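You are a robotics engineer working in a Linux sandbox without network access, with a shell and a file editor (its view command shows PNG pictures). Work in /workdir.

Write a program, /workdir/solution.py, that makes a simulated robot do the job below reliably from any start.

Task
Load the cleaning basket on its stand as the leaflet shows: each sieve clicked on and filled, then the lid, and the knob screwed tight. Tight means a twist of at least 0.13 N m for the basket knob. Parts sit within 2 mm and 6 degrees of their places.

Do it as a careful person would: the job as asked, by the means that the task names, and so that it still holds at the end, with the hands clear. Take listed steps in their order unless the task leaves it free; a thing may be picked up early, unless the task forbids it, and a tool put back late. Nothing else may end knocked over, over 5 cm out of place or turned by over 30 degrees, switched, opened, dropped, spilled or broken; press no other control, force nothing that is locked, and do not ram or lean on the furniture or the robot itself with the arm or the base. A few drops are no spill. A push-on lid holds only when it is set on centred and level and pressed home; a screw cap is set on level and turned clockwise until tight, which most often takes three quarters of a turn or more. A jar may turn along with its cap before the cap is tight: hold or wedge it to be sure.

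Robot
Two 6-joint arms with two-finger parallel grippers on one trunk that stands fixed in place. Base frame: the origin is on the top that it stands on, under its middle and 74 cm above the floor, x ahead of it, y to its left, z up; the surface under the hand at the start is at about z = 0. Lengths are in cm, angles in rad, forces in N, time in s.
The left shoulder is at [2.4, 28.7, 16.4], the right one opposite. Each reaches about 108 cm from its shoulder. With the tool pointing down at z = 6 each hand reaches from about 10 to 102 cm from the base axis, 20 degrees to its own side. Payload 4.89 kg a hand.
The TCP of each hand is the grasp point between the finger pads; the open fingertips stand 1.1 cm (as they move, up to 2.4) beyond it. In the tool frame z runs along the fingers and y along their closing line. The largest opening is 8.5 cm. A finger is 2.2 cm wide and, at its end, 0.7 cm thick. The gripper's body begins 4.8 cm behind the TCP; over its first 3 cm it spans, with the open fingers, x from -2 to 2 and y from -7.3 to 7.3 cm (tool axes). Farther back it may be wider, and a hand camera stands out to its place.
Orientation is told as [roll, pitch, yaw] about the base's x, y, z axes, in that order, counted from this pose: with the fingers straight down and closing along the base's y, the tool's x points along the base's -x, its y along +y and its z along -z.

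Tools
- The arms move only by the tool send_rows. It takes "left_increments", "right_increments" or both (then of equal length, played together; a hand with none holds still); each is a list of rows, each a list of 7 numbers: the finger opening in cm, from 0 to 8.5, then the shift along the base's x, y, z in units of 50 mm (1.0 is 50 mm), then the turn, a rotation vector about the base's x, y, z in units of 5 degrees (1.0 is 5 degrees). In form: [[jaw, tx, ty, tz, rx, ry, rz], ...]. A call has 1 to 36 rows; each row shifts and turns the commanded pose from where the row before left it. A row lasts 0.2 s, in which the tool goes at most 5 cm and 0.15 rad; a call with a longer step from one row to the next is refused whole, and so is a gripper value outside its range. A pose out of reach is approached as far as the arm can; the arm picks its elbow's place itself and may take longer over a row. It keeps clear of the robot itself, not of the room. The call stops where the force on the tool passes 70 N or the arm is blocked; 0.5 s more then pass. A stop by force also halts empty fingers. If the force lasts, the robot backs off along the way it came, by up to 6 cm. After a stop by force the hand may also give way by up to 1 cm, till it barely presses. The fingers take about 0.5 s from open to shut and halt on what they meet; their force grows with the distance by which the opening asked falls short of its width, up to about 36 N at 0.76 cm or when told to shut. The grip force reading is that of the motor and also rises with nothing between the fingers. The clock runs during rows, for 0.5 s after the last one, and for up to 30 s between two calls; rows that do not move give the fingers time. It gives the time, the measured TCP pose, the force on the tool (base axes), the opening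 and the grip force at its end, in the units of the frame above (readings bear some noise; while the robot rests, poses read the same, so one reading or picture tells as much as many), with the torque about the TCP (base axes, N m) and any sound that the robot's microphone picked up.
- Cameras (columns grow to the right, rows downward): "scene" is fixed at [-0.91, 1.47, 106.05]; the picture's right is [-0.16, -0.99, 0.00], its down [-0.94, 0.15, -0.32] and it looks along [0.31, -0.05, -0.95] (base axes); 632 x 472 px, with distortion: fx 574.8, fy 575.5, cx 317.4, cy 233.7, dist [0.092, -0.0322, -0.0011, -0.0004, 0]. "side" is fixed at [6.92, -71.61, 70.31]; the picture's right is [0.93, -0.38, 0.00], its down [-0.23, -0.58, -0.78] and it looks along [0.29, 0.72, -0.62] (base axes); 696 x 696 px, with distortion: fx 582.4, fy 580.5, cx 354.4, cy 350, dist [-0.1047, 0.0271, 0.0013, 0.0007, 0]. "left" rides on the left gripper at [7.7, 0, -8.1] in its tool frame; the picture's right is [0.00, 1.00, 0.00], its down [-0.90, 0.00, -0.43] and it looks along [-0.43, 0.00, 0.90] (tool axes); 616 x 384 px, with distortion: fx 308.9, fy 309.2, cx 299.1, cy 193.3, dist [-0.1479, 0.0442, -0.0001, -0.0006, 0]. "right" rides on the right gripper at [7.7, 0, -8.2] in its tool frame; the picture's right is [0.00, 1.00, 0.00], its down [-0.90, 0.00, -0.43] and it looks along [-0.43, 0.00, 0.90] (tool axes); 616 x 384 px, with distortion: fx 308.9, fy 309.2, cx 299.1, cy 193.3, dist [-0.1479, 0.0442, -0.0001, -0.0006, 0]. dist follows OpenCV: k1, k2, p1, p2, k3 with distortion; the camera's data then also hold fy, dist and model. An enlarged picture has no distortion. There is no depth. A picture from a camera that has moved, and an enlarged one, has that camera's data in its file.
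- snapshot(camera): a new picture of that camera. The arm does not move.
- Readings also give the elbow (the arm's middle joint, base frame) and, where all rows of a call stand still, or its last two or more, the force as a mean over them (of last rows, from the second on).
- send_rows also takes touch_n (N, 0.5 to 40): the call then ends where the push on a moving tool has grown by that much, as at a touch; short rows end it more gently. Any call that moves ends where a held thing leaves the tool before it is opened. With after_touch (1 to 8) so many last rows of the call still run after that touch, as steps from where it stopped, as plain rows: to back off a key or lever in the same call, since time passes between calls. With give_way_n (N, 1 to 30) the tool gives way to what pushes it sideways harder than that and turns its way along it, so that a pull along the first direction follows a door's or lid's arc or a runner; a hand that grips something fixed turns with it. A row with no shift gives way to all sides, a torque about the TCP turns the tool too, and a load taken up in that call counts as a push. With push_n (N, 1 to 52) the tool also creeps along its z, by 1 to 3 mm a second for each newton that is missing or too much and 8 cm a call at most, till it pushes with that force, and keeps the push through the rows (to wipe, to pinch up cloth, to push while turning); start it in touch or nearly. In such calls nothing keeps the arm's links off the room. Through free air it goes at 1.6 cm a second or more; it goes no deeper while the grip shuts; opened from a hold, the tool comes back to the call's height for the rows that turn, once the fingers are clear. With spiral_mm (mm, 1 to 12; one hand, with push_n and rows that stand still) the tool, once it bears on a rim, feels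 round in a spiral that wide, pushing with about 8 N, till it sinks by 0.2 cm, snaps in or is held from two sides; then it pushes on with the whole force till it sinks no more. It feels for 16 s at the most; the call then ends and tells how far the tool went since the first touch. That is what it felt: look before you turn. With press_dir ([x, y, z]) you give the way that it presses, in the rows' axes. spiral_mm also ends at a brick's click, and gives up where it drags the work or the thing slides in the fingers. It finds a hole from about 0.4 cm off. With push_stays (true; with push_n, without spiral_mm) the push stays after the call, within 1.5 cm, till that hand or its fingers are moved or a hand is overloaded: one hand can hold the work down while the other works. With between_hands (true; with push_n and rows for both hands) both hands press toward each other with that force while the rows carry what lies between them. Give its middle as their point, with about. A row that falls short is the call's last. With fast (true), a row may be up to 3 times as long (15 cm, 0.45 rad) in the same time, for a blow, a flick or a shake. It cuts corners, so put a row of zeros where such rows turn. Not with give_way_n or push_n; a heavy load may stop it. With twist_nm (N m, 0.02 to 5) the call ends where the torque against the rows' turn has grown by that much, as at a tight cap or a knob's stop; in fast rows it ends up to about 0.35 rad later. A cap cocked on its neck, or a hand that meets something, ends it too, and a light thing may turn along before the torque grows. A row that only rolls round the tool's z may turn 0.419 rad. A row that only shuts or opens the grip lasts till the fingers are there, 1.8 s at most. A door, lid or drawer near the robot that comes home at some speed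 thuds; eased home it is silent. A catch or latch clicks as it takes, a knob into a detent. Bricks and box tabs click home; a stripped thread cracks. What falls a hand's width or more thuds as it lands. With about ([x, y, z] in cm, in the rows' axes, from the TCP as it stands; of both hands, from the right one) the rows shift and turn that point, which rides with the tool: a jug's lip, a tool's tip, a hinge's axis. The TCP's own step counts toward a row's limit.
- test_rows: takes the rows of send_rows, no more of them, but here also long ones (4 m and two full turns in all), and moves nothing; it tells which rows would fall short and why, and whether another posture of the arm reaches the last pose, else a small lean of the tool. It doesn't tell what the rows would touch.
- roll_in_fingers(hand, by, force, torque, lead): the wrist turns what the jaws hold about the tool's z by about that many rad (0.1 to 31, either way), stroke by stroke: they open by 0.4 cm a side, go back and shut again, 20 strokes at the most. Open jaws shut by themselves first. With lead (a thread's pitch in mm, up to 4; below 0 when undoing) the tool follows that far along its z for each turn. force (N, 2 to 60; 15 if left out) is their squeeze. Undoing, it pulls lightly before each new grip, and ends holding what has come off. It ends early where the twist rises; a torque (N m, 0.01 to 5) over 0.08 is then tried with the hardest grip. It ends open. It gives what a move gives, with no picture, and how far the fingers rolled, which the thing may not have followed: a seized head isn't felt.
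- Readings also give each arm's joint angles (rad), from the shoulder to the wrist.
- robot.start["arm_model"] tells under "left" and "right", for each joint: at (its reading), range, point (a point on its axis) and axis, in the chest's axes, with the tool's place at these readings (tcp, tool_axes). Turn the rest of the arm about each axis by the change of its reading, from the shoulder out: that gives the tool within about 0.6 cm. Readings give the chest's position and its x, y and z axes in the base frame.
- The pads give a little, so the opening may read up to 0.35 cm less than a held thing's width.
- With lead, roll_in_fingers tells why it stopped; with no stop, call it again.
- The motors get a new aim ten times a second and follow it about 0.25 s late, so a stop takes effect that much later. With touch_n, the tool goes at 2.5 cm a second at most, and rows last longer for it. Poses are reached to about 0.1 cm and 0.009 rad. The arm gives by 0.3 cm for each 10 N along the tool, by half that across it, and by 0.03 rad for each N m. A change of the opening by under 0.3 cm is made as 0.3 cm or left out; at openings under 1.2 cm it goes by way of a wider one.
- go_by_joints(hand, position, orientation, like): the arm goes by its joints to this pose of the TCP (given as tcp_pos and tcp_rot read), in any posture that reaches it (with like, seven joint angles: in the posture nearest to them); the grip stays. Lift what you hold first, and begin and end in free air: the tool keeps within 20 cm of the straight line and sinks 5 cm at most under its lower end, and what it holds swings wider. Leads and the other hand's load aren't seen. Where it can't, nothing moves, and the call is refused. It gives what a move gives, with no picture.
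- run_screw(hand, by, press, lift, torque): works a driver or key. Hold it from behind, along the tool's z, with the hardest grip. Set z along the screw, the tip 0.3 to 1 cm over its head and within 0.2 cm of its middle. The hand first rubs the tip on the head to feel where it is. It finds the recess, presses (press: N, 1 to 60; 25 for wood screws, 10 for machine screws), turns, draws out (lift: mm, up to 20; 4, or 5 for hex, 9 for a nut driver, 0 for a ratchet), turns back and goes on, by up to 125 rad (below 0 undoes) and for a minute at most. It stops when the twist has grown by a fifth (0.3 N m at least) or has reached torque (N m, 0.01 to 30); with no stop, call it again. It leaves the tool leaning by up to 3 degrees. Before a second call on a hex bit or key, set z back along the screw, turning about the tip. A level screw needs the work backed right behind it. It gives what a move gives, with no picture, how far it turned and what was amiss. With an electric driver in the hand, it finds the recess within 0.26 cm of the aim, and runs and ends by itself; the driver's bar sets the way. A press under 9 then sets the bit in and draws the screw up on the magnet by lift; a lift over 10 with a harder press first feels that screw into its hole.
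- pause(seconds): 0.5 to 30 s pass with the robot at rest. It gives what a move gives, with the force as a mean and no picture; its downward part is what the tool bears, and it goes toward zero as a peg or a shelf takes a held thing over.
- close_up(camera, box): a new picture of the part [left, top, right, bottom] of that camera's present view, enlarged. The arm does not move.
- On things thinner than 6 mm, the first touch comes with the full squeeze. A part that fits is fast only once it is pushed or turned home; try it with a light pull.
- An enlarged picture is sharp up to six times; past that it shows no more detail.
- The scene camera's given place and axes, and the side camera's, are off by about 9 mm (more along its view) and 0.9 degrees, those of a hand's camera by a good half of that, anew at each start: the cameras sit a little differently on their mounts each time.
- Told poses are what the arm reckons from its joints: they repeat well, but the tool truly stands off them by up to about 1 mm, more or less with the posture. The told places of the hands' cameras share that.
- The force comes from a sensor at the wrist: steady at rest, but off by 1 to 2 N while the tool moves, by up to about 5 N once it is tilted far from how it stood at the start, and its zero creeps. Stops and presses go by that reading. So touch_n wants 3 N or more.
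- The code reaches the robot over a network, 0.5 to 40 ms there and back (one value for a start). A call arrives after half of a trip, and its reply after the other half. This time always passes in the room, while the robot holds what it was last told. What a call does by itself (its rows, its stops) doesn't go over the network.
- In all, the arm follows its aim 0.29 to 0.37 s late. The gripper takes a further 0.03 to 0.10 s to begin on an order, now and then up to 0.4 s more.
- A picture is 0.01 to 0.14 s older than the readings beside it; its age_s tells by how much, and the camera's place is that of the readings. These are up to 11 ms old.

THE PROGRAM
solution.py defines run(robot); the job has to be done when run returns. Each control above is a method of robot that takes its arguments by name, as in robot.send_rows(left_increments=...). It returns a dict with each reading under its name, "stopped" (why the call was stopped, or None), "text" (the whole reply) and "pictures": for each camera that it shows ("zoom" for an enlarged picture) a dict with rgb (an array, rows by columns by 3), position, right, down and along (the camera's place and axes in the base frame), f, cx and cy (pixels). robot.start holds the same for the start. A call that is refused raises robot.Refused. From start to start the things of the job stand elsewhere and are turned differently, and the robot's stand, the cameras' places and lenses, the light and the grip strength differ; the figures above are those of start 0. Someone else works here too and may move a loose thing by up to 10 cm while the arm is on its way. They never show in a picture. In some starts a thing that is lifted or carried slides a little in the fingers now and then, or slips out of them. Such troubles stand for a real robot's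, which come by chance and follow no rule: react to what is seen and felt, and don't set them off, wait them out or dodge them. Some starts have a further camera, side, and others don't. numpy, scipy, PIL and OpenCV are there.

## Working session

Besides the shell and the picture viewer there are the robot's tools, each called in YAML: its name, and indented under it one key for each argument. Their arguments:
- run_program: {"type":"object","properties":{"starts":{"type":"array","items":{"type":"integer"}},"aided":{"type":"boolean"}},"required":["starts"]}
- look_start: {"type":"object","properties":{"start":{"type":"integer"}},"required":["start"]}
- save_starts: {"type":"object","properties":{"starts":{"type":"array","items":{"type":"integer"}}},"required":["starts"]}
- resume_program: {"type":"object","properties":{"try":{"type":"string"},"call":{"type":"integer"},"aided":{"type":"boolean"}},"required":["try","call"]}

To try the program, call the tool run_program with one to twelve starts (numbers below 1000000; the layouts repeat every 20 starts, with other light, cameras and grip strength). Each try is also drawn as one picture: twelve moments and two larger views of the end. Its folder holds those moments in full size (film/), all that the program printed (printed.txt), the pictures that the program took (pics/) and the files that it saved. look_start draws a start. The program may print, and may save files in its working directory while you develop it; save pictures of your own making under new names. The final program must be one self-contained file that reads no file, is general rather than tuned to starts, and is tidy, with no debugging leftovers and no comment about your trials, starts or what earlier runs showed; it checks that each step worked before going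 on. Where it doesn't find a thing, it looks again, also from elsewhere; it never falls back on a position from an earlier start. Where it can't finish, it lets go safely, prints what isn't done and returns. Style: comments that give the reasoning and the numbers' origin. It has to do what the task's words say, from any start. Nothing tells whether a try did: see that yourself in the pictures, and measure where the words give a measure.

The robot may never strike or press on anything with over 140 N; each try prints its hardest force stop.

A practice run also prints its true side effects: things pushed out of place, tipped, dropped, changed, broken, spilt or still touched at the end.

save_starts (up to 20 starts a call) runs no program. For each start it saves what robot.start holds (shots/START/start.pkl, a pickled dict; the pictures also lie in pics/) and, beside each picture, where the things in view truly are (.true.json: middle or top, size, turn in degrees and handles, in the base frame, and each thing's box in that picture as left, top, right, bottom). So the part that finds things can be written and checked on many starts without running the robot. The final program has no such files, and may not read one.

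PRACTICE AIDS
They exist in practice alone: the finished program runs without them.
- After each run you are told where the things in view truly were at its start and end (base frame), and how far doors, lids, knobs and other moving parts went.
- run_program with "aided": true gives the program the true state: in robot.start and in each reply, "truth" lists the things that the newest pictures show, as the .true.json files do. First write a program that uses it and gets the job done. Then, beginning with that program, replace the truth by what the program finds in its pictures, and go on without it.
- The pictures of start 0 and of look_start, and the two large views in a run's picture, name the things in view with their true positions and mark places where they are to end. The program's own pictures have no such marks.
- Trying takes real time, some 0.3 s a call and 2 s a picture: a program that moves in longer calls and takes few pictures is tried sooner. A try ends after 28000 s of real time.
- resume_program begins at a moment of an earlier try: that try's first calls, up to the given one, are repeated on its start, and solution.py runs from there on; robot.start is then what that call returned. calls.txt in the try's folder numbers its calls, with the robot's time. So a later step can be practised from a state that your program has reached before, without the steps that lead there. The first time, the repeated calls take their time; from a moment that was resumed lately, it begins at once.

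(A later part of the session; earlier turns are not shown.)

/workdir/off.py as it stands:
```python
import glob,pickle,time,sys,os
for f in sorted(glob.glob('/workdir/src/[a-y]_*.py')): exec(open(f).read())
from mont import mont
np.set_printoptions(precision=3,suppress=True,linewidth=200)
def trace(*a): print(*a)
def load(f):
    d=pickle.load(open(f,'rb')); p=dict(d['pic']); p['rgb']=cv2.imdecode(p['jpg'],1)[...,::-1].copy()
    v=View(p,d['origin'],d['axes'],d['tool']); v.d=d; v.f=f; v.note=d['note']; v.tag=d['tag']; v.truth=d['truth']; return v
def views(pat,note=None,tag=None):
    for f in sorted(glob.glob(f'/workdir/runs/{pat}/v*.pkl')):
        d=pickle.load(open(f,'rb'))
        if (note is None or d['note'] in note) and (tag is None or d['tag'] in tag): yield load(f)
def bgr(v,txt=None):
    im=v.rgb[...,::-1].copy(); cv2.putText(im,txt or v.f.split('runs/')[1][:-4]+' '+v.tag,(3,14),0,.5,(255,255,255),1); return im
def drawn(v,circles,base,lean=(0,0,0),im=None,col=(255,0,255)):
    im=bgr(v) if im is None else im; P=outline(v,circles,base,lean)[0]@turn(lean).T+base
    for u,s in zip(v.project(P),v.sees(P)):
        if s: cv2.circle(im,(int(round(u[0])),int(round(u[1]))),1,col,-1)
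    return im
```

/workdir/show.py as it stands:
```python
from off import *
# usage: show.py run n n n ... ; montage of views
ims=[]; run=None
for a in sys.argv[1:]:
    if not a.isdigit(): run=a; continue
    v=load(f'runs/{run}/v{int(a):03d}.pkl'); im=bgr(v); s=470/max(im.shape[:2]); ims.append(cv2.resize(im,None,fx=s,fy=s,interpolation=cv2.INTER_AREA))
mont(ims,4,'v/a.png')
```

run_program:
  starts: [1,5,6,9,10,11,13,14,16,17]
  aided: true

```text
start 1: the program ran to its end; ended at 930 s after 685 calls; force stops 0; side effects: none; picture: runs/019_start1/film.png
truly, at the start (base frame, cm): empty steel case middle [26.1, -15.8, 2.0], turned -128.0 degrees; empty steel case middle [24.2, -21.6, 2.0], turned -103.0 degrees; empty steel case middle [22.3, -27.5, 2.0], turned -78.0 degrees; gold bezel middle [31.4, -17.5, 1.8], turned -128.0 degrees; gold bezel middle [29.5, -23.4, 1.8], turned -103.0 degrees; gold bezel middle [27.6, -29.3, 1.8], turned -78.0 degrees; copper case cover middle [36.8, -19.2, 1.8], turned -128.0 degrees; copper case cover middle [34.9, -25.1, 1.8], turned -103.0 degrees; copper case cover middle [32.9, -31.0, 1.8], turned -78.0 degrees; gauze lid middle [43.5, 1.9, 0.6], turned -88.0 degrees; red rimmed sieve middle [16.2, 0.9, 1.6], turned 82.0 degrees; yellow rimmed sieve middle [35.0, 34.5, 1.6], turned 92.0 degrees; blue rimmed sieve middle [40.1, 18.0, 2.2], turned 95.0 degrees; basket knob middle [45.4, -30.5, 0.9], turned -159.0 degrees; basket leaflet middle [63.0, -2.4, 13.3], turned -88.0 degrees; winding key middle [38.9, -41.2, 2.3], turned -90.0 degrees
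truly, at the end (base frame, cm): empty steel case middle [33.6, -0.1, 2.9], turned -90.0 degrees; empty steel case middle [28.9, 2.6, 2.9], turned -150.0 degrees; empty steel case middle [28.9, -2.8, 2.9], turned -29.0 degrees; gold bezel middle [33.6, 0.0, 5.0], turned -127.0 degrees; gold bezel middle [28.9, 2.7, 5.0], turned -162.0 degrees; gold bezel middle [29.0, -2.8, 5.0], turned -17.0 degrees; copper case cover middle [33.5, 0.1, 7.4], turned -124.0 degrees; copper case cover middle [28.8, 2.7, 7.4], turned -160.0 degrees; copper case cover middle [29.0, -2.8, 7.4], turned -16.0 degrees; gauze lid middle [30.6, 0.0, 9.7], turned -55.0 degrees; red rimmed sieve middle [30.5, 0.0, 3.8], turned 30.0 degrees; yellow rimmed sieve middle [30.5, 0.0, 6.1], turned 31.0 degrees; blue rimmed sieve middle [30.5, 0.0, 9.0], turned 152.0 degrees; basket knob middle [30.5, 0.0, 11.0], turned -173.0 degrees; pallet anchor middle [32.5, -40.8, 2.7], turned -90.0 degrees; winding key middle [38.9, -41.2, 2.3], turned -90.0 degrees
putting in a steel case: the right hand did not arrive (stopped in row 7 (right hand): the held thing left the tool; the commanded pose is now the measured one)
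setting on the yellow sieve: the yellow sieve is not where it was
The basket is loaded and its knob is tight.

start 5: the program ran to its end; ended at 815 s after 591 calls; force stops 0; side effects: none; picture: runs/019_start5/film.png
truly, at the start (base frame, cm): empty steel case middle [26.9, -12.2, 2.0], turned -123.0 degrees; empty steel case middle [25.6, -18.2, 2.0], turned -98.0 degrees; empty steel case middle [24.2, -24.3, 2.0], turned -73.0 degrees; gold bezel middle [32.4, -13.4, 1.8], turned -123.0 degrees; gold bezel middle [31.0, -19.5, 1.8], turned -98.0 degrees; gold bezel middle [29.6, -25.5, 1.8], turned -73.0 degrees; copper case cover middle [37.9, -14.7, 1.8], turned -123.0 degrees; copper case cover middle [36.5, -20.7, 1.8], turned -98.0 degrees; copper case cover middle [35.1, -26.8, 1.8], turned -73.0 degrees; gauze lid middle [42.8, 0.9, 0.6], turned -94.0 degrees; red rimmed sieve middle [27.7, 17.7, 1.6], turned -94.0 degrees; yellow rimmed sieve middle [36.1, 37.8, 1.6], turned 36.0 degrees; blue rimmed sieve middle [44.0, 16.9, 2.2], turned -84.0 degrees; basket knob middle [24.7, 3.1, 0.9], turned -67.0 degrees; basket leaflet middle [62.9, -2.0, 13.3], turned -91.0 degrees; winding key middle [38.9, -41.2, 2.3], turned -90.0 degrees
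truly, at the end (base frame, cm): empty steel case middle [33.6, 0.0, 2.9], turned -90.0 degrees; empty steel case middle [28.9, 2.7, 2.9], turned -151.0 degrees; empty steel case middle [29.0, -2.7, 2.9], turned -29.0 degrees; gold bezel middle [33.6, 0.0, 5.0], turned -124.0 degrees; gold bezel middle [28.9, 2.7, 5.0], turned -159.0 degrees; gold bezel middle [29.0, -2.7, 5.0], turned -14.0 degrees; copper case cover middle [33.5, -0.1, 7.4], turned -124.0 degrees; copper case cover middle [28.9, 2.7, 7.4], turned -160.0 degrees; copper case cover middle [28.9, -2.7, 7.4], turned -15.0 degrees; gauze lid middle [30.6, 0.0, 9.6], turned -64.0 degrees; red rimmed sieve middle [30.5, 0.0, 3.8], turned -90.0 degrees; yellow rimmed sieve middle [30.5, 0.0, 6.1], turned 29.0 degrees; blue rimmed sieve middle [30.5, 0.0, 9.0], turned -91.0 degrees; basket knob middle [30.5, 0.0, 11.0], turned -101.0 degrees; pallet anchor middle [32.5, -40.8, 2.7], turned -90.0 degrees; winding key middle [38.9, -41.2, 2.3], turned -90.0 degrees
The basket is loaded and its knob is tight.

start 6: the program ran to its end; ended at 315 s after 221 calls; force stops 0; side effects: none; picture: runs/019_start6/film.png
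truly, at the start (base frame, cm): empty steel case middle [18.7, -12.1, 2.0], turned -149.0 degrees; empty steel case middle [14.8, -17.0, 2.0], turned -124.0 degrees; empty steel case middle [11.0, -21.8, 2.0], turned -99.0 degrees; gold bezel middle [23.1, -15.6, 1.8], turned -149.0 degrees; gold bezel middle [19.2, -20.4, 1.8], turned -124.0 degrees; gold bezel middle [15.4, -25.3, 1.8], turned -99.0 degrees; copper case cover middle [27.5, -19.1, 1.8], turned -149.0 degrees; copper case cover middle [23.6, -23.9, 1.8], turned -124.0 degrees; copper case cover middle [19.7, -28.8, 1.8], turned -99.0 degrees; gauze lid middle [44.7, 1.4, 0.6], turned -95.0 degrees; red rimmed sieve middle [19.6, 14.4, 1.6], turned -56.0 degrees; yellow rimmed sieve middle [36.8, 31.0, 1.6], turned 53.0 degrees; blue rimmed sieve middle [42.6, 14.9, 2.2], turned -92.0 degrees; basket knob middle [35.9, -8.7, 0.9], turned 171.0 degrees; basket leaflet middle [63.3, -4.7, 13.3], turned -89.0 degrees; winding key middle [38.9, -41.2, 2.3], turned -90.0 degrees
truly, at the end (base frame, cm): empty steel case middle [33.6, 0.1, 2.9], turned -89.0 degrees; empty steel case middle [28.9, 2.7, 2.9], turned -149.0 degrees; empty steel case middle [11.5, -20.6, 1.9], turned -99.0 degrees; gold bezel middle [23.1, -15.4, 1.8], turned -149.0 degrees; gold bezel middle [19.2, -20.2, 1.8], turned -124.0 degrees; gold bezel middle [15.3, -25.0, 1.8], turned -99.0 degrees; copper case cover middle [27.4, -18.9, 1.8], turned -149.0 degrees; copper case cover middle [23.5, -23.7, 1.8], turned -124.0 degrees; copper case cover middle [19.6, -28.6, 1.8], turned -99.0 degrees; gauze lid middle [44.7, 1.4, 0.6], turned -95.0 degrees; red rimmed sieve middle [30.5, 0.0, 3.8], turned -89.0 degrees; yellow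 rimmed sieve middle [36.8, 31.0, 1.6], turned 53.0 degrees; blue rimmed sieve middle [42.6, 14.9, 2.2], turned -92.0 degrees; basket knob middle [38.6, -11.4, 0.9], turned 170.0 degrees; case parts board middle [19.2, -20.1, 0.9], turned -129.0 degrees; large clock wheel middle [26.1, -41.2, 2.7], turned -90.0 degrees
putting in a steel case: the fingers closed to 2.9 cm on the steel case
putting in a steel case: the right hand did not arrive (out of reach)
putting in a steel case: the right hand did not arrive (out of reach)
putting in a steel case: the right hand did not arrive (out of reach)
putting in a steel case: the right hand did not arrive (out of reach)
putting in a steel case: the right hand did not arrive (out of reach)
putting in a steel case: the right hand did not arrive (out of reach)
putting in a steel case: the right hand did not arrive (out of reach)
Not done: putting in a steel case, and the steps after it.
The right hand is not parked: the right hand did not arrive (out of reach)

start 9: the program ran to its end; ended at 1007 s after 728 calls; force stops 0; side effects: none; picture: runs/019_start9/film.png
truly, at the start (base frame, cm): empty steel case middle [25.6, -30.0, 2.0], turned -79.0 degrees; empty steel case middle [28.9, -35.3, 2.0], turned -54.0 degrees; empty steel case middle [32.1, -40.6, 2.0], turned -29.0 degrees; gold bezel middle [30.4, -27.1, 1.8], turned -79.0 degrees; gold bezel middle [33.6, -32.4, 1.8], turned -54.0 degrees; gold bezel middle [36.9, -37.7, 1.8], turned -29.0 degrees; copper case cover middle [35.2, -24.2, 1.8], turned -79.0 degrees; copper case cover middle [38.4, -29.5, 1.8], turned -54.0 degrees; copper case cover middle [41.7, -34.7, 1.8], turned -29.0 degrees; gauze lid middle [37.7, -9.4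, 0.6], turned -133.0 degrees; red rimmed sieve middle [18.9, 7.8, 1.6], turned -115.0 degrees; yellow rimmed sieve middle [17.7, 26.4, 1.6], turned 159.0 degrees; blue rimmed sieve middle [39.0, 9.7, 2.2], turned -88.0 degrees; basket knob middle [20.6, -5.3, 0.9], turned 12.0 degrees; basket leaflet middle [57.0, -13.2, 13.3], turned -90.0 degrees; winding key middle [33.9, -51.2, 2.3], turned -90.0 degrees
truly, at the end (base frame, cm): empty steel case middle [28.5, -10.0, 2.9], turned -89.0 degrees; empty steel case middle [23.9, -7.3, 2.9], turned -150.0 degrees; empty steel case middle [24.0, -12.7, 2.9], turned -29.0 degrees; gold bezel middle [28.6, -9.9, 5.0], turned -76.0 degrees; gold bezel middle [23.8, -7.4, 5.0], turned -111.0 degrees; gold bezel middle [24.0, -12.8, 5.0], turned 34.0 degrees; copper case cover middle [28.6, -9.8, 7.4], turned -76.0 degrees; copper case cover middle [23.7, -7.3, 7.4], turned -112.0 degrees; copper case cover middle [41.7, -34.7, 1.8], turned -29.0 degrees; gauze lid middle [37.7, -9.4, 0.6], turned -133.0 degrees; red rimmed sieve middle [25.5, -10.0, 3.8], turned -89.0 degrees; yellow rimmed sieve middle [25.5, -10.0, 6.1], turned 152.0 degrees; blue rimmed sieve middle [25.5, -10.0, 9.0], turned -87.0 degrees; basket knob middle [14.4, -1.8, 0.9], turned 12.0 degrees; case parts board middle [33.6, -32.4, 0.9], turned -59.0 degrees; winding key middle [33.9, -51.2, 2.3], turned -90.0 degrees
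setting on the red sieve: the left hand did not arrive (stopped in row 5 (left hand): the held thing left the tool; the commanded pose is now the measured one)
setting on the blue sieve: the blue sieve is not where it was
Not done: finding the copper cover, and the steps after it.

start 10: the program ran to its end; ended at 1015 s after 751 calls; force stops 0; side effects: none; picture: runs/019_start10/film.png
truly, at the start (base frame, cm): empty steel case middle [16.6, -19.4, 2.0], turned -94.0 degrees; empty steel case middle [18.3, -25.3, 2.0], turned -69.0 degrees; empty steel case middle [20.0, -31.3, 2.0], turned -44.0 degrees; gold bezel middle [22.0, -17.9, 1.8], turned -94.0 degrees; gold bezel middle [23.7, -23.8, 1.8], turned -69.0 degrees; gold bezel middle [25.3, -29.8, 1.8], turned -44.0 degrees; copper case cover middle [27.4, -16.3, 1.8], turned -94.0 degrees; copper case cover middle [29.0, -22.3, 1.8], turned -69.0 degrees; copper case cover middle [30.7, -28.3, 1.8], turned -44.0 degrees; gauze lid middle [38.9, 1.1, 0.6], turned -111.0 degrees; red rimmed sieve middle [14.4, 10.4, 1.6], turned 77.0 degrees; yellow rimmed sieve middle [19.4, 28.5, 1.6], turned 137.0 degrees; blue rimmed sieve middle [40.5, 25.9, 2.2], turned 80.0 degrees; basket knob middle [19.0, -7.5, 0.9], turned -109.0 degrees; winding key middle [33.9, -41.2, 2.3], turned -90.0 degrees; basket leaflet middle [58.6, 0.0, 13.3], turned -89.0 degrees
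truly, at the end (base frame, cm): empty steel case middle [28.5, 0.0, 2.9], turned -89.0 degrees; empty steel case middle [23.9, 2.7, 2.9], turned -149.0 degrees; empty steel case middle [24.0, -2.8, 2.9], turned -29.0 degrees; gold bezel middle [28.5, 0.1, 5.0], turned -94.0 degrees; gold bezel middle [23.8, 2.7, 5.0], turned -129.0 degrees; gold bezel middle [23.9, -2.8, 5.0], turned 15.0 degrees; copper case cover middle [28.6, 0.0, 7.4], turned -94.0 degrees; copper case cover middle [23.9, 2.7, 7.4], turned -128.0 degrees; copper case cover middle [24.0, -2.8, 7.4], turned 17.0 degrees; gauze lid middle [25.5, 0.0, 9.7], turned -95.0 degrees; red rimmed sieve middle [25.5, 0.0, 3.8], turned 31.0 degrees; yellow rimmed sieve middle [25.5, 0.0, 6.1], turned 151.0 degrees; blue rimmed sieve middle [25.5, 0.0, 9.0], turned 32.0 degrees; basket knob middle [25.5, 0.0, 11.0], turned -125.0 degrees; winding key middle [33.9, -41.2, 2.3], turned -90.0 degrees; pallet anchor middle [27.5, -40.7, 2.7], turned -90.0 degrees
The basket is loaded and its knob is tight.

start 11: the program ran to its end; ended at 1083 s after 878 calls; force stops 0; side effects: none; picture: runs/019_start11/film.png
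truly, at the start (base frame, cm): empty steel case middle [19.4, -9.5, 2.0], turned -149.0 degrees; empty steel case middle [15.5, -14.3, 2.0], turned -124.0 degrees; empty steel case middle [11.5, -19.1, 2.0], turned -99.0 degrees; gold bezel middle [23.7, -13.0, 1.8], turned -149.0 degrees; gold bezel middle [19.8, -17.8, 1.8], turned -124.0 degrees; gold bezel middle [15.9, -22.6, 1.8], turned -99.0 degrees; copper case cover middle [28.1, -16.6, 1.8], turned -149.0 degrees; copper case cover middle [24.1, -21.4, 1.8], turned -124.0 degrees; copper case cover middle [20.2, -26.2, 1.8], turned -99.0 degrees; gauze lid middle [42.8, -8.1, 0.6], turned -119.0 degrees; red rimmed sieve middle [17.0, 13.6, 1.6], turned -71.0 degrees; yellow rimmed sieve middle [43.0, 29.4, 1.6], turned 0.0 degrees; blue rimmed sieve middle [42.5, 14.7, 2.2], turned -99.0 degrees; basket knob middle [20.4, 2.9, 0.9], turned 147.0 degrees; basket leaflet middle [63.1, -5.7, 13.3], turned -89.0 degrees; winding key middle [38.9, -41.2, 2.3], turned -90.0 degrees
truly, at the end (base frame, cm): empty steel case middle [33.5, -0.1, 2.9], turned -93.0 degrees; empty steel case middle [29.0, 2.8, 2.9], turned -153.0 degrees; empty steel case middle [28.7, -2.6, 2.9], turned -33.0 degrees; gold bezel middle [33.6, -0.6, 5.0], turned -160.0 degrees; gold bezel middle [29.4, 2.8, 5.0], turned 166.0 degrees; gold bezel middle [28.4, -2.3, 5.0], turned -51.0 degrees; copper case cover middle [33.4, -0.9, 7.4], turned -164.0 degrees; copper case cover middle [29.7, 3.1, 7.4], turned 160.0 degrees; copper case cover middle [28.2, -2.2, 7.4], turned -105.0 degrees; gauze lid middle [30.5, 0.0, 9.6], turned -138.0 degrees; red rimmed sieve middle [30.5, 0.0, 3.8], turned -93.0 degrees; yellow rimmed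 sieve middle [30.5, 0.0, 6.1], turned 20.0 degrees; blue rimmed sieve middle [30.5, 0.0, 9.0], turned -106.0 degrees; basket knob middle [30.5, 0.0, 11.0], turned 95.0 degrees; pallet anchor middle [32.5, -40.8, 2.7], turned -90.0 degrees; winding key middle [38.9, -41.2, 2.3], turned -90.0 degrees
setting on the red sieve: the red sieve is not where it was
putting in a copper cover: the copper cover is not where it was
putting in a copper cover: the copper cover is not where it was
The basket is loaded and its knob is tight.

start 13: the program ran to its end; ended at 939 s after 728 calls; force stops 0; side effects: none; picture: runs/019_start13/film.png
truly, at the start (base frame, cm): empty steel case middle [25.8, -19.9, 2.0], turned -110.0 degrees; empty steel case middle [25.7, -26.1, 2.0], turned -85.0 degrees; empty steel case middle [25.7, -32.3, 2.0], turned -60.0 degrees; gold bezel middle [31.4, -19.9, 1.8], turned -110.0 degrees; gold bezel middle [31.3, -26.1, 1.8], turned -85.0 degrees; gold bezel middle [31.3, -32.3, 1.8], turned -60.0 degrees; copper case cover middle [37.0, -19.9, 1.8], turned -110.0 degrees; copper case cover middle [36.9, -26.1, 1.8], turned -85.0 degrees; copper case cover middle [36.9, -32.3, 1.8], turned -60.0 degrees; gauze lid middle [16.4, 6.6, 0.6], turned -148.0 degrees; red rimmed sieve middle [34.8, 27.9, 1.6], turned 93.0 degrees; yellow rimmed sieve middle [11.7, 25.7, 1.6], turned -109.0 degrees; blue rimmed sieve middle [37.0, 11.0, 2.2], turned -90.0 degrees; basket knob middle [7.0, -20.8, 0.9], turned 119.0 degrees; basket leaflet middle [55.8, -8.0, 13.3], turned -94.0 degrees; winding key middle [33.9, -46.2, 2.3], turned -90.0 degrees
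truly, at the end (base frame, cm): empty steel case middle [28.6, -5.1, 2.9], turned -91.0 degrees; empty steel case middle [24.0, -2.2, 2.9], turned -150.0 degrees; empty steel case middle [23.9, -7.7, 2.9], turned -30.0 degrees; gold bezel middle [28.6, -5.1, 5.0], turned -112.0 degrees; gold bezel middle [24.0, -2.2, 5.0], turned -148.0 degrees; gold bezel middle [23.9, -7.7, 5.0], turned -2.0 degrees; copper case cover middle [28.6, -5.3, 7.4], turned -113.0 degrees; copper case cover middle [24.1, -2.2, 7.4], turned -148.0 degrees; copper case cover middle [23.8, -7.6, 7.4], turned -2.0 degrees; gauze lid middle [25.6, -5.0, 9.6], turned -155.0 degrees; red rimmed sieve middle [25.5, -5.0, 3.8], turned 150.0 degrees; yellow rimmed sieve middle [25.5, -5.0, 6.1], turned -92.0 degrees; blue rimmed sieve middle [25.5, -5.0, 9.0], turned -94.0 degrees; basket knob middle [25.5, -5.0, 11.0], turned 86.0 degrees; winding key middle [33.9, -46.2, 2.3], turned -90.0 degrees; case parts board middle [31.3, -26.1, 0.9], turned -90.0 degrees
The basket is loaded and its knob is tight.

start 14: the program ran to its end; ended at 1383 s after 994 calls; force stops 0; side effects: none; picture: runs/019_start14/film.png
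truly, at the start (base frame, cm): empty steel case middle [21.8, -15.0, 2.0], turned -130.0 degrees; empty steel case middle [19.7, -20.8, 2.0], turned -105.0 degrees; empty steel case middle [17.5, -26.7, 2.0], turned -80.0 degrees; gold bezel middle [27.1, -17.0, 1.8], turned -130.0 degrees; gold bezel middle [24.9, -22.8, 1.8], turned -105.0 degrees; gold bezel middle [22.7, -28.6, 1.8], turned -80.0 degrees; copper case cover middle [32.3, -18.9, 1.8], turned -130.0 degrees; copper case cover middle [30.1, -24.8, 1.8], turned -105.0 degrees; copper case cover middle [28.0, -30.6, 1.8], turned -80.0 degrees; gauze lid middle [42.2, 4.5, 0.6], turned 165.0 degrees; red rimmed sieve middle [18.8, 9.8, 1.6], turned 173.0 degrees; yellow rimmed sieve middle [23.0, 24.0, 1.6], turned -177.0 degrees; blue rimmed sieve middle [40.2, 20.8, 2.2], turned -86.0 degrees; basket knob middle [39.4, -22.1, 0.9], turned 99.0 degrees; basket leaflet middle [63.2, -2.5, 13.3], turned -91.0 degrees; winding key middle [38.9, -41.2, 2.3], turned -90.0 degrees
truly, at the end (base frame, cm): empty steel case middle [33.5, 0.1, 2.9], turned -88.0 degrees; empty steel case middle [28.8, 2.7, 2.9], turned -148.0 degrees; empty steel case middle [29.0, -2.8, 2.9], turned -28.0 degrees; gold bezel middle [33.6, 0.1, 5.0], turned -128.0 degrees; gold bezel middle [28.9, 2.7, 5.0], turned -163.0 degrees; gold bezel middle [29.0, -2.8, 5.0], turned -67.0 degrees; copper case cover middle [32.1, -17.4, 1.6], turned -115.0 degrees; copper case cover middle [33.5, 0.2, 7.4], turned -100.0 degrees; copper case cover middle [28.7, 2.6, 7.4], turned -136.0 degrees; gauze lid middle [42.2, 4.5, 0.6], turned 165.0 degrees; red rimmed sieve middle [30.5, 0.0, 3.8], turned 152.0 degrees; yellow rimmed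 sieve middle [30.5, 0.0, 6.1], turned 152.0 degrees; blue rimmed sieve middle [30.5, 0.0, 9.0], turned -87.0 degrees; basket knob middle [39.4, -22.1, 0.9], turned 99.0 degrees; pallet anchor middle [32.5, -40.8, 2.7], turned -90.0 degrees; winding key middle [38.9, -41.2, 2.3], turned -90.0 degrees
putting in a gold bezel: the gold bezel is not where it was
putting in a gold bezel: the fingers closed to 0.0 cm on the gold bezel
putting in a copper cover: the fingers closed to 0.0 cm on the copper cover
putting in a copper cover: the copper cover is not where it was
putting in a copper cover: the copper cover is not where it was
putting in a copper cover: the copper cover is not where it was
putting in a copper cover: the copper cover is not between the fingers
putting in a copper cover: the copper cover is not where it was
putting in a copper cover: the copper cover is not where it was
putting in a copper cover: the copper cover is not where it was
putting in a copper cover: the copper cover is not where it was
Not done: putting in a copper cover, and the steps after it.

start 16: the program ran to its end; ended at 981 s after 737 calls; force stops 0; side effects: none; picture: runs/019_start16/film.png
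truly, at the start (base frame, cm): empty steel case middle [23.6, -19.2, 2.0], turned -108.0 degrees; empty steel case middle [23.9, -25.4, 2.0], turned -83.0 degrees; empty steel case middle [24.2, -31.6, 2.0], turned -58.0 degrees; gold bezel middle [29.2, -18.9, 1.8], turned -108.0 degrees; gold bezel middle [29.5, -25.1, 1.8], turned -83.0 degrees; gold bezel middle [29.8, -31.3, 1.8], turned -58.0 degrees; copper case cover middle [34.8, -18.7, 1.8], turned -108.0 degrees; copper case cover middle [35.1, -24.9, 1.8], turned -83.0 degrees; copper case cover middle [35.4, -31.1, 1.8], turned -58.0 degrees; gauze lid middle [37.9, -5.4, 0.6], turned -94.0 degrees; red rimmed sieve middle [19.1, 9.7, 1.6], turned -111.0 degrees; yellow rimmed sieve middle [18.3, 28.4, 1.6], turned -16.0 degrees; blue rimmed sieve middle [39.0, 11.3, 2.2], turned -25.0 degrees; basket knob middle [12.3, -15.3, 0.9], turned 15.0 degrees; basket leaflet middle [57.9, -6.3, 13.3], turned -89.0 degrees; movement leaflet middle [57.6, -75.0, 13.3], turned -90.0 degrees
truly, at the end (base frame, cm): empty steel case middle [28.6, -5.1, 2.9], turned -91.0 degrees; empty steel case middle [23.9, -2.3, 2.9], turned -150.0 degrees; empty steel case middle [23.9, -7.7, 2.9], turned -30.0 degrees; gold bezel middle [28.6, -5.0, 5.0], turned -107.0 degrees; gold bezel middle [23.9, -2.3, 5.0], turned -143.0 degrees; gold bezel middle [23.9, -7.7, 5.0], turned 2.0 degrees; copper case cover middle [28.5, -5.0, 7.4], turned -107.0 degrees; copper case cover middle [24.0, -2.3, 7.4], turned -141.0 degrees; copper case cover middle [23.9, -7.7, 7.4], turned 2.0 degrees; gauze lid middle [25.6, -5.0, 9.6], turned -132.0 degrees; red rimmed sieve middle [25.5, -5.0, 3.8], turned -90.0 degrees; yellow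 rimmed sieve middle [25.5, -5.0, 6.1], turned 30.0 degrees; blue rimmed sieve middle [25.5, -5.0, 9.0], turned 29.0 degrees; basket knob middle [25.5, -5.0, 11.0], turned -13.0 degrees; winding key middle [33.9, -46.2, 2.3], turned -90.0 degrees; pallet anchor middle [27.5, -45.8, 2.7], turned -90.0 degrees
The basket is loaded and its knob is tight.

start 17: the program ran to its end; ended at 781 s after 565 calls; force stops 0; side effects: none; picture: runs/019_start17/film.png
truly, at the start (base frame, cm): empty steel case middle [22.0, -16.3, 2.0], turned -104.0 degrees; empty steel case middle [22.7, -22.4, 2.0], turned -79.0 degrees; empty steel case middle [23.4, -28.6, 2.0], turned -54.0 degrees; gold bezel middle [27.6, -15.6, 1.8], turned -104.0 degrees; gold bezel middle [28.3, -21.8, 1.8], turned -79.0 degrees; gold bezel middle [29.0, -28.0, 1.8], turned -54.0 degrees; copper case cover middle [33.1, -15.0, 1.8], turned -104.0 degrees; copper case cover middle [33.8, -21.2, 1.8], turned -79.0 degrees; copper case cover middle [34.5, -27.3, 1.8], turned -54.0 degrees; gauze lid middle [40.2, -0.7, 0.6], turned -62.0 degrees; red rimmed sieve middle [17.8, 10.2, 1.6], turned -116.0 degrees; yellow rimmed sieve middle [22.1, 27.3, 1.6], turned 75.0 degrees; blue rimmed sieve middle [42.0, 16.0, 2.2], turned -90.0 degrees; basket knob middle [49.0, -28.2, 0.9], turned 144.0 degrees; basket leaflet middle [61.4, 0.9, 13.3], turned -96.0 degrees; winding key middle [38.9, -41.2, 2.3], turned -90.0 degrees
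truly, at the end (base frame, cm): empty steel case middle [33.5, 0.1, 2.9], turned -89.0 degrees; empty steel case middle [28.9, 2.7, 2.9], turned -148.0 degrees; empty steel case middle [28.9, -2.7, 2.9], turned -29.0 degrees; gold bezel middle [33.5, 0.1, 5.0], turned -119.0 degrees; gold bezel middle [28.8, 2.7, 5.0], turned -136.0 degrees; gold bezel middle [29.0, -2.8, 5.0], turned 8.0 degrees; copper case cover middle [33.5, 0.1, 7.4], turned -100.0 degrees; copper case cover middle [28.7, 2.6, 7.4], turned -136.0 degrees; copper case cover middle [29.1, -2.8, 7.4], turned 9.0 degrees; gauze lid middle [40.2, -0.7, 0.6], turned -62.0 degrees; red rimmed sieve middle [30.5, 0.0, 3.8], turned -89.0 degrees; yellow rimmed sieve middle [30.5, 0.0, 6.1], turned 32.0 degrees; blue rimmed sieve middle [30.5, 0.0, 9.0], turned -87.0 degrees; basket knob middle [49.0, -28.2, 0.9], turned 144.0 degrees; pallet anchor middle [32.5, -40.8, 2.7], turned -90.0 degrees; winding key middle [38.9, -41.2, 2.3], turned -90.0 degrees
setting on the red sieve: the red sieve is not between the fingers
setting on the lid: the gauze lid is not where it was
setting on the lid: the gauze lid is not where it was
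setting on the lid: the gauze lid is not where it was
setting on the lid: the gauze lid is not where it was
setting on the lid: the gauze lid is not where it was
setting on the lid: the gauze lid is not where it was
setting on the lid: the gauze lid is not where it was
setting on the lid: the gauze lid is not where it was
Not done: setting on the lid, and the steps after it.
```

```bash
cd /workdir; for s in 1 5 10 11 13 16; do echo == $s; grep " twist " runs/019_start$s/log.txt | awk '{printf "%s(%s) ", $3,$4}' | sed 's/0\./\./g' | awk '{n=split($0,a," "); print n; for(i=(n>26?n-26:1);i<=n;i++) printf "%s ",a[i]; print ""}'; done; sed -n '/STEP screwing/,$p' runs/019_start11/log.txt | grep -v twist | tail -42 | cut -c1-170
```

```text
== 1
95
.000(.030) .010(.030) .000(.030) .000(.030) .000(.030) -.010(.030) .010(.030) .000(.030) .010(.010) .020(.010) .020(.010) .020(.010) .020(.010) .020(.010) .020(.010) .030(.010) .030(.010) .020(.010) .020(.010) .020(.010) .040(-.010) .050(-.010) .040(-.010) .040(-.010) .040(-.010) .070(-.010) .180(-.010) 
== 5
96
.040(.000) -.010(.000) .010(.000) -.010(.000) -.010(.000) -.010(.000) .010(.000) .000(.000) .000(.000) .000(.000) .020(.000) .040(-.020) .020(-.020) .030(-.020) .030(-.020) .040(-.020) .040(-.020) .030(-.020) .040(-.020) .030(-.020) .030(-.020) .030(-.020) .030(-.020) .050(-.020) .060(-.020) .150(-.020) .220(-.020) 
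== 10
95
.020(.000) .020(.000) .020(.000) .020(.000) .020(.000) .020(.000) .030(.000) .030(.000) .040(-.010) .040(-.010) .030(-.010) .030(-.010) .030(-.010) .030(-.010) .030(-.010) .020(-.010) .040(-.010) .030(-.010) .040(-.010) .040(-.010) .010(.010) .020(.010) .010(.010) .010(.010) .020(.010) .060(.010) .180(.010) 
== 11
102
.030(-.020) .030(-.020) .020(-.020) .040(-.020) .020(-.020) .030(-.020) .040(-.020) .020(-.020) .030(-.020) .040(-.020) .010(-.020) .030(-.020) .030(-.020) .040(-.020) .030(-.020) .030(-.020) .020(-.020) .010(.010) .040(.010) .160(.010) .160(.010) .130(.010) .090(.010) .100(.010) .080(.010) .150(.010) .200(.010) 
== 13
97
.020(.000) .020(.000) .020(.000) .020(.000) .020(.000) .030(.000) .020(.000) .010(.000) .030(.000) .020(.000) .020(.000) .020(.000) .030(.000) .020(.000) .020(.000) .020(.000) .030(.000) .030(.000) .020(.010) .020(.010) .010(.010) .020(.010) .020(.010) .030(.010) .160(.010) .170(.010) .260(.010) 
== 16
96
.030(-.010) .030(-.010) .040(-.010) .020(-.010) .030(-.010) .030(-.010) .020(-.010) .050(-.030) .040(-.030) .050(-.030) .050(-.030) .050(-.030) .050(-.030) .050(-.030) .050(-.030) .050(-.030) .040(-.030) .050(-.030) .060(-.030) .010(.000) .020(.000) .010(.000) .010(.000) .020(.000) .040(.000) .130(.000) .210(.000) 
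1036.2    . l 13  [30.44, 0.08, 12.66] [0.0, 0.0, 1.601] F [0.0, -0.3, 0.1] Tz -0.010 w 3.490 0.100 
1037.1    . l 1  [30.42, -0.02, 12.78] [0.0, 0.0, 1.598] F [-0.2, -0.1, -0.6] Tz -0.020 w 3.490 0.000 
1037.9    . l 1  [30.42, -0.02, 12.78] [0.0, 0.0, 1.598] F [-0.2, -0.4, -0.5] Tz -0.020 w 3.490 0.100 
1038.7    . l 1  [30.44, 0.1, 12.76] [0.0, 0.0, 1.598] F [-0.1, -0.5, -0.4] Tz -0.020 w 3.490 0.100 
1040.0    . l 2  [30.46, 0.09, 12.78] [0.0, 0.0, 1.598] F [0.6, -0.4, 0.2] Tz -0.020 w 2.690 34.900 
1040.8    . l 1  [30.49, 0.09, 12.77] [-0.002, 0.0, 1.196] F [1.4, -0.7, -0.4] Tz 0.010 w 2.690 34.700 
1041.7    . l 1  [30.51, 0.06, 12.76] [0.0, 0.0, 0.794] F [0.6, -0.3, 2.3] Tz 0.020 w 2.690 34.500 
1042.5    . l 1  [30.53, 0.03, 12.75] [-0.002, 0.0, 0.398] F [2.7, -0.4, 2.1] Tz 0.000 w 2.690 34.300 
1043.3    . l 1  [30.55, 0.01, 12.75] [-0.002, -0.002, -0.004] F [3.6, -1.1, 2.1] Tz 0.010 w 2.690 35.000 
1044.2    . l 1  [30.55, -0.02, 12.74] [-0.001, 0.0, -0.403] F [2.8, -4.1, 1.5] Tz 0.020 w 2.690 34.600 
1045.0    . l 1  [30.52, -0.04, 12.73] [-0.002, -0.002, -0.804] F [3.0, -4.5, 1.3] Tz -0.010 w 2.690 35.100 
1045.8    . l 1  [30.47, -0.07, 12.75] [0.0, -0.002, -1.202] F [2.6, -4.4, 1.6] Tz 0.010 w 2.690 34.900 
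1046.7    . l 1  [30.45, -0.07, 12.74] [0.0, 0.0, -1.602] F [-0.3, -6.7, 1.8] Tz 0.010 w 2.690 35.000 
1047.5    . l 1  [30.42, -0.07, 12.73] [-0.002, 0.0, -2.004] F [-0.6, -2.9, 1.9] Tz 0.020 w 2.690 35.000 
1048.3    . l 1  [30.4, -0.04, 12.71] [-0.002, 0.0, -2.405] F [-0.4, -3.2, 2.4] Tz 0.010 w 2.690 34.900 
1049.2    . l 1  [30.39, -0.01, 12.7] [-0.002, -0.004, -2.803] F [-3.4, -2.6, 2.8] Tz 0.010 w 2.690 34.700 
1050.0    . l 1  [30.38, 0.02, 12.68] [0.002, -0.002, 3.08] F [-2.6, -3.0, 2.5] Tz 0.000 w 2.620 34.700 
1051.7    . l 2  [30.37, 0.02, 12.67] [0.002, 0.0, 3.079] F [0.3, -0.1, -0.3] Tz -0.010 w 3.550 0.100 
1052.7    . l 2  [30.48, 0.11, 12.65] [0.002, 0.0, 3.079] F [0.0, -0.3, -0.2] Tz -0.020 w 3.550 0.000 
1055.9    . l 13  [30.48, 0.1, 12.67] [0.002, -0.002, 1.597] F [0.0, -0.1, -0.5] Tz -0.010 w 3.550 0.200 
1056.8    . l 1  [30.49, 0.0, 12.8] [0.002, -0.002, 1.595] F [0.1, -0.2, -0.3] Tz 0.000 w 3.550 0.200 
1057.6    . l 1  [30.36, 0.01, 12.68] [0.002, -0.002, 1.595] F [0.1, -0.1, -0.3] Tz -0.010 w 3.550 0.100 
1058.4    . l 1  [30.46, 0.09, 12.79] [0.002, 0.0, 1.595] F [-0.2, -0.1, -0.6] Tz 0.000 w 3.550 0.000 
1059.7    . l 2  [30.43, 0.09, 12.78] [-0.003, 0.0, 1.597] F [-1.0, -0.5, -0.3] Tz 0.010 w 2.590 34.200 
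1060.5    . l 1  [30.46, 0.08, 12.78] [-0.004, 0.0, 1.201] F [0.9, -0.4, -0.5] Tz 0.020 w 2.590 35.500 
1061.5    . l 1  [30.49, 0.07, 12.77] [-0.004, 0.0, 0.801] F [3.1, -1.0, -0.4] Tz 0.050 w 2.590 34.500 
1062.3    . l 1  [30.51, 0.04, 12.77] [-0.005, -0.002, 0.405] F [4.1, -1.7, -0.5] Tz 0.170 w 2.590 34.900 
1063.1    . l 1  [30.45, 0.03, 12.75] [-0.005, 0.0, 0.007] F [1.6, -1.4, -0.1] Tz 0.170 w 2.690 35.200 
1064.0    . l 1  [30.41, 0.06, 12.63] [-0.007, 0.002, -0.4] F [-0.4, -3.6, -0.5] Tz 0.140 w 2.590 34.600 
1065.7    . l 1  [30.4, 0.07, 12.63] [-0.002, 0.005, -0.794] F [0.2, 0.0, -0.2] Tz 0.100 w 2.690 34.400 
1067.4    . l 1  [30.42, 0.09, 12.65] [-0.004, 0.005, -1.197] F [0.8, 0.5, 0.1] Tz 0.110 w 2.620 34.800 
1068.2    . l 1  [30.45, 0.1, 12.65] [-0.003, 0.005, -1.595] F [1.3, -0.3, -0.4] Tz 0.090 w 2.620 34.600 
1069.1    . l 1  [30.47, 0.09, 12.65] [-0.004, 0.005, -1.998] F [1.8, -0.7, -1.0] Tz 0.160 w 2.690 34.500 
1069.9    . l 1  [30.47, 0.06, 12.66] [-0.002, 0.007, -2.393] F [3.2, -2.4, -1.4] Tz 0.210 w 2.690 34.800 
1072.4    . l 2  [30.49, 0.07, 12.45] [-0.004, 0.007, -2.394] F [0.2, -0.1, -0.1] Tz 0.010 w 3.170 0.000 
1073.7    . l 3  [30.4, 0.06, 18.64] [-0.002, 0.002, -2.403] F [0.2, 0.0, -0.8] Tz -0.010 w 3.170 0.000 
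1078.1    . l 19  [32.98, 5.95, 19.22] [-0.006, -0.003, 0.005] F [-0.3, -0.6, -0.4] Tz -0.010 w 8.510 0.000 
1078.1    view 236 inspect
1079.6    . l 4  [32.83, -5.98, 19.13] [0.009, 0.002, -0.003] F [0.0, 0.1, -0.1] Tz 0.000 w 8.510 0.000 
1079.6    view 237 inspect
1079.6 inspect basket knob [ 0.014 -0.017 -0.01 ] [ 0.005 -0.004  0.   ] 0.711 0.065 False
1083.4    . l 11  [35.99, 34.05, 28.05] [-0.002, 0.0, 0.002] F [0.1, -0.5, -0.7] Tz -0.010 w 8.510 0.100 
```

```bash
cd /workdir && for s in 1 5 6 9 10 11 13 14 16 17; do grep " w 1.6[0-9]0 3" runs/019_start$s/log.txt | head -1 | awk '{print $NF}' ; done | tr '\n' ' '; echo; awk '/closed to 2.9/{f=NR} {L[NR]=$0} END{for(i=f-19;i<f+12;i++) print L[i]}' runs/019_start6/log.txt | cut -c1-250; python show.py 019_start6 $(grep -B19 "closed to 2.9" runs/019_start6/log.txt | grep -o "view [0-9]*" | cut -c6-)
```

```text
33.100 30.200 39.900 36.800 35.700 34.700 33.600 37.400 34.900 
 270.6    view 75 inspect
 272.1    . r 4  [25.06, -2.77, 11.38] [0.0, 0.005, -1.021] F [0.3, 1.1, 0.6] Tz -0.020 w 8.520 0.000 
 272.1    view 76 inspect
 272.1 inspect steel case [-0.013  0.041  0.074] [-0.002  0.008  0.   ] 0.725 0.068 1.000
 272.1 STEP putting in a steel case 0
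 272.1 plan right Grip(yaw=-0.1047197551196597, pitch=0.6, width=3.92) [ 10.958 -21.834   1.456] gap 1.670
 278.5    . r 17  [15.02, -22.23, 8.82] [-0.002, 0.599, -0.108] F [0.3, 0.3, -0.7] Tz 0.020 w 4.920 0.000 
 278.5    view 77 take
 278.5       recognise [ 10.958 -21.834   1.456] [('steel ', 0.76, 0.05), ('gold b', 0.67, 0.45), ('copper', 0.55, 0.22), ('basket', 0.47, 0.65)] [ 10.942 -21.793   1.572]
 278.5 seen steel case [ 10.938 -21.792   1.568] [0.004 0.014 0.   ] 1.422 0.765
 282.4    . r 2  [12.81, -22.02, 5.5] [-0.002, 0.599, -0.145] F [-0.3, 0.8, -0.3] Tz 0.040 w 4.920 0.100 
 284.0    . r 5 {'touch_n': 5} [11.94, -21.95, 4.43] [-0.001, 0.597, -0.154] F [0.5, 0.8, -1.2] Tz 0.040 w 4.920 0.200 
 286.1    . r 7 {'touch_n': 5} [11.94, -21.95, 4.43] [-0.001, 0.597, -0.154] F [0.5, 0.8, -1.1] Tz 0.060 w 4.920 0.000 
 287.0    . r 1  [11.94, -21.95, 4.43] [-0.001, 0.597, -0.154] F [0.6, 0.8, -1.3] Tz 0.050 w 4.920 0.100 ["right hand out of reach, approached as far as the arm can: row 1 (row 1: the arm would meet the robot's body; short by 0.4 cm and 0.0 rad)"]
 287.8    . r 1  [11.94, -21.95, 4.43] [-0.001, 0.597, -0.154] F [0.9, 0.6, -1.1] Tz 0.040 w 4.920 0.000 ["right hand out of reach, approached as far as the arm can: row 1 (row 1: the arm would meet the robot's body; short by 0.4 cm and 0.0 rad)"]
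 288.7    . r 1  [11.94, -21.95, 4.43] [-0.001, 0.597, -0.154] F [0.5, 1.0, -1.3] Tz 0.070 w 4.920 0.000 ["right hand out of reach, approached as far as the arm can: row 1 (row 1: the arm would meet the robot's body; short by 0.4 cm and 0.0 rad)"]
 288.7    view 78 take
 288.7 last [ 0.026 -0.017  0.081] [ 0.002 -0.004  0.   ] 0.884
 290.8    . r 2  [12.06, -21.92, 4.58] [0.0, 0.597, -0.152] F [0.2, 0.8, 5.9] Tz -0.020 w 2.910 39.600 
 290.8 SETBACK putting in a steel case the fingers closed to 2.9 cm on the steel case
 293.2    . r 2  [12.11, -21.94, 4.63] [-0.006, 0.595, -0.155] F [-0.6, 0.7, -1.0] Tz 0.030 w 3.480 0.000 
 294.5    . r 4  [11.92, -21.95, 11.71] [0.005, 0.597, -0.15] F [0.0, 0.6, -0.3] Tz 0.020 w 3.480 0.000 ["right hand out of reach, approached as far as the arm can: row 3 (row 3: the arm would meet the robot's body; short by 3.8 cm and 0.0 rad)"]
 294.5 STEP putting in a steel case 1
 296.0    . r 22  [11.99, -21.91, 11.68] [0.009, 0.597, -0.145] F [2.5, 2.3, -3.3] Tz 0.080 w 8.520 0.100 ["right hand out of reach, approached as far as the arm can: row 1 (row 1: the arm would meet the robot's body; short by 4.3 cm and 0.0 rad)"]
 296.0 SETBACK putting in a steel case the right hand did not arrive (out of reach)
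 297.1    . r 2  [11.99, -21.91, 11.68] [0.009, 0.597, -0.145] F [2.5, 2.2, -2.9] Tz 0.080 w 8.520 0.000 
 297.7    . r 2  [12.02, -21.89, 11.67] [0.01, 0.595, -0.143] F [1.7, 2.4, -1.7] Tz 0.080 w 8.520 0.100 ['stops so far: 1', "stopped in row 1 (right hand): the arm was blocked (arm near the robot's body); the commanded pose is now the measured one"]
 297.7 STEP putting in a steel case 2
 298.6    . r 22  [12.01, -21.89, 11.67] [0.01, 0.595, -0.143] F [1.9, 2.3, -1.8] Tz 0.080 w 8.520 0.100 ["right hand out of reach, approached as far as the arm can: row 1 (row 1: the arm would meet the robot's body; short by 4.3 cm and 0.0 rad)", 's
 298.6 SETBACK putting in a steel case the right hand did not arrive (out of reach)
 299.6    . r 2  [12.01, -21.89, 11.67] [0.01, 0.595, -0.143] F [2.0, 2.0, -2.0] Tz 0.060 w 8.520 0.000 ['stops so far: 1']
```

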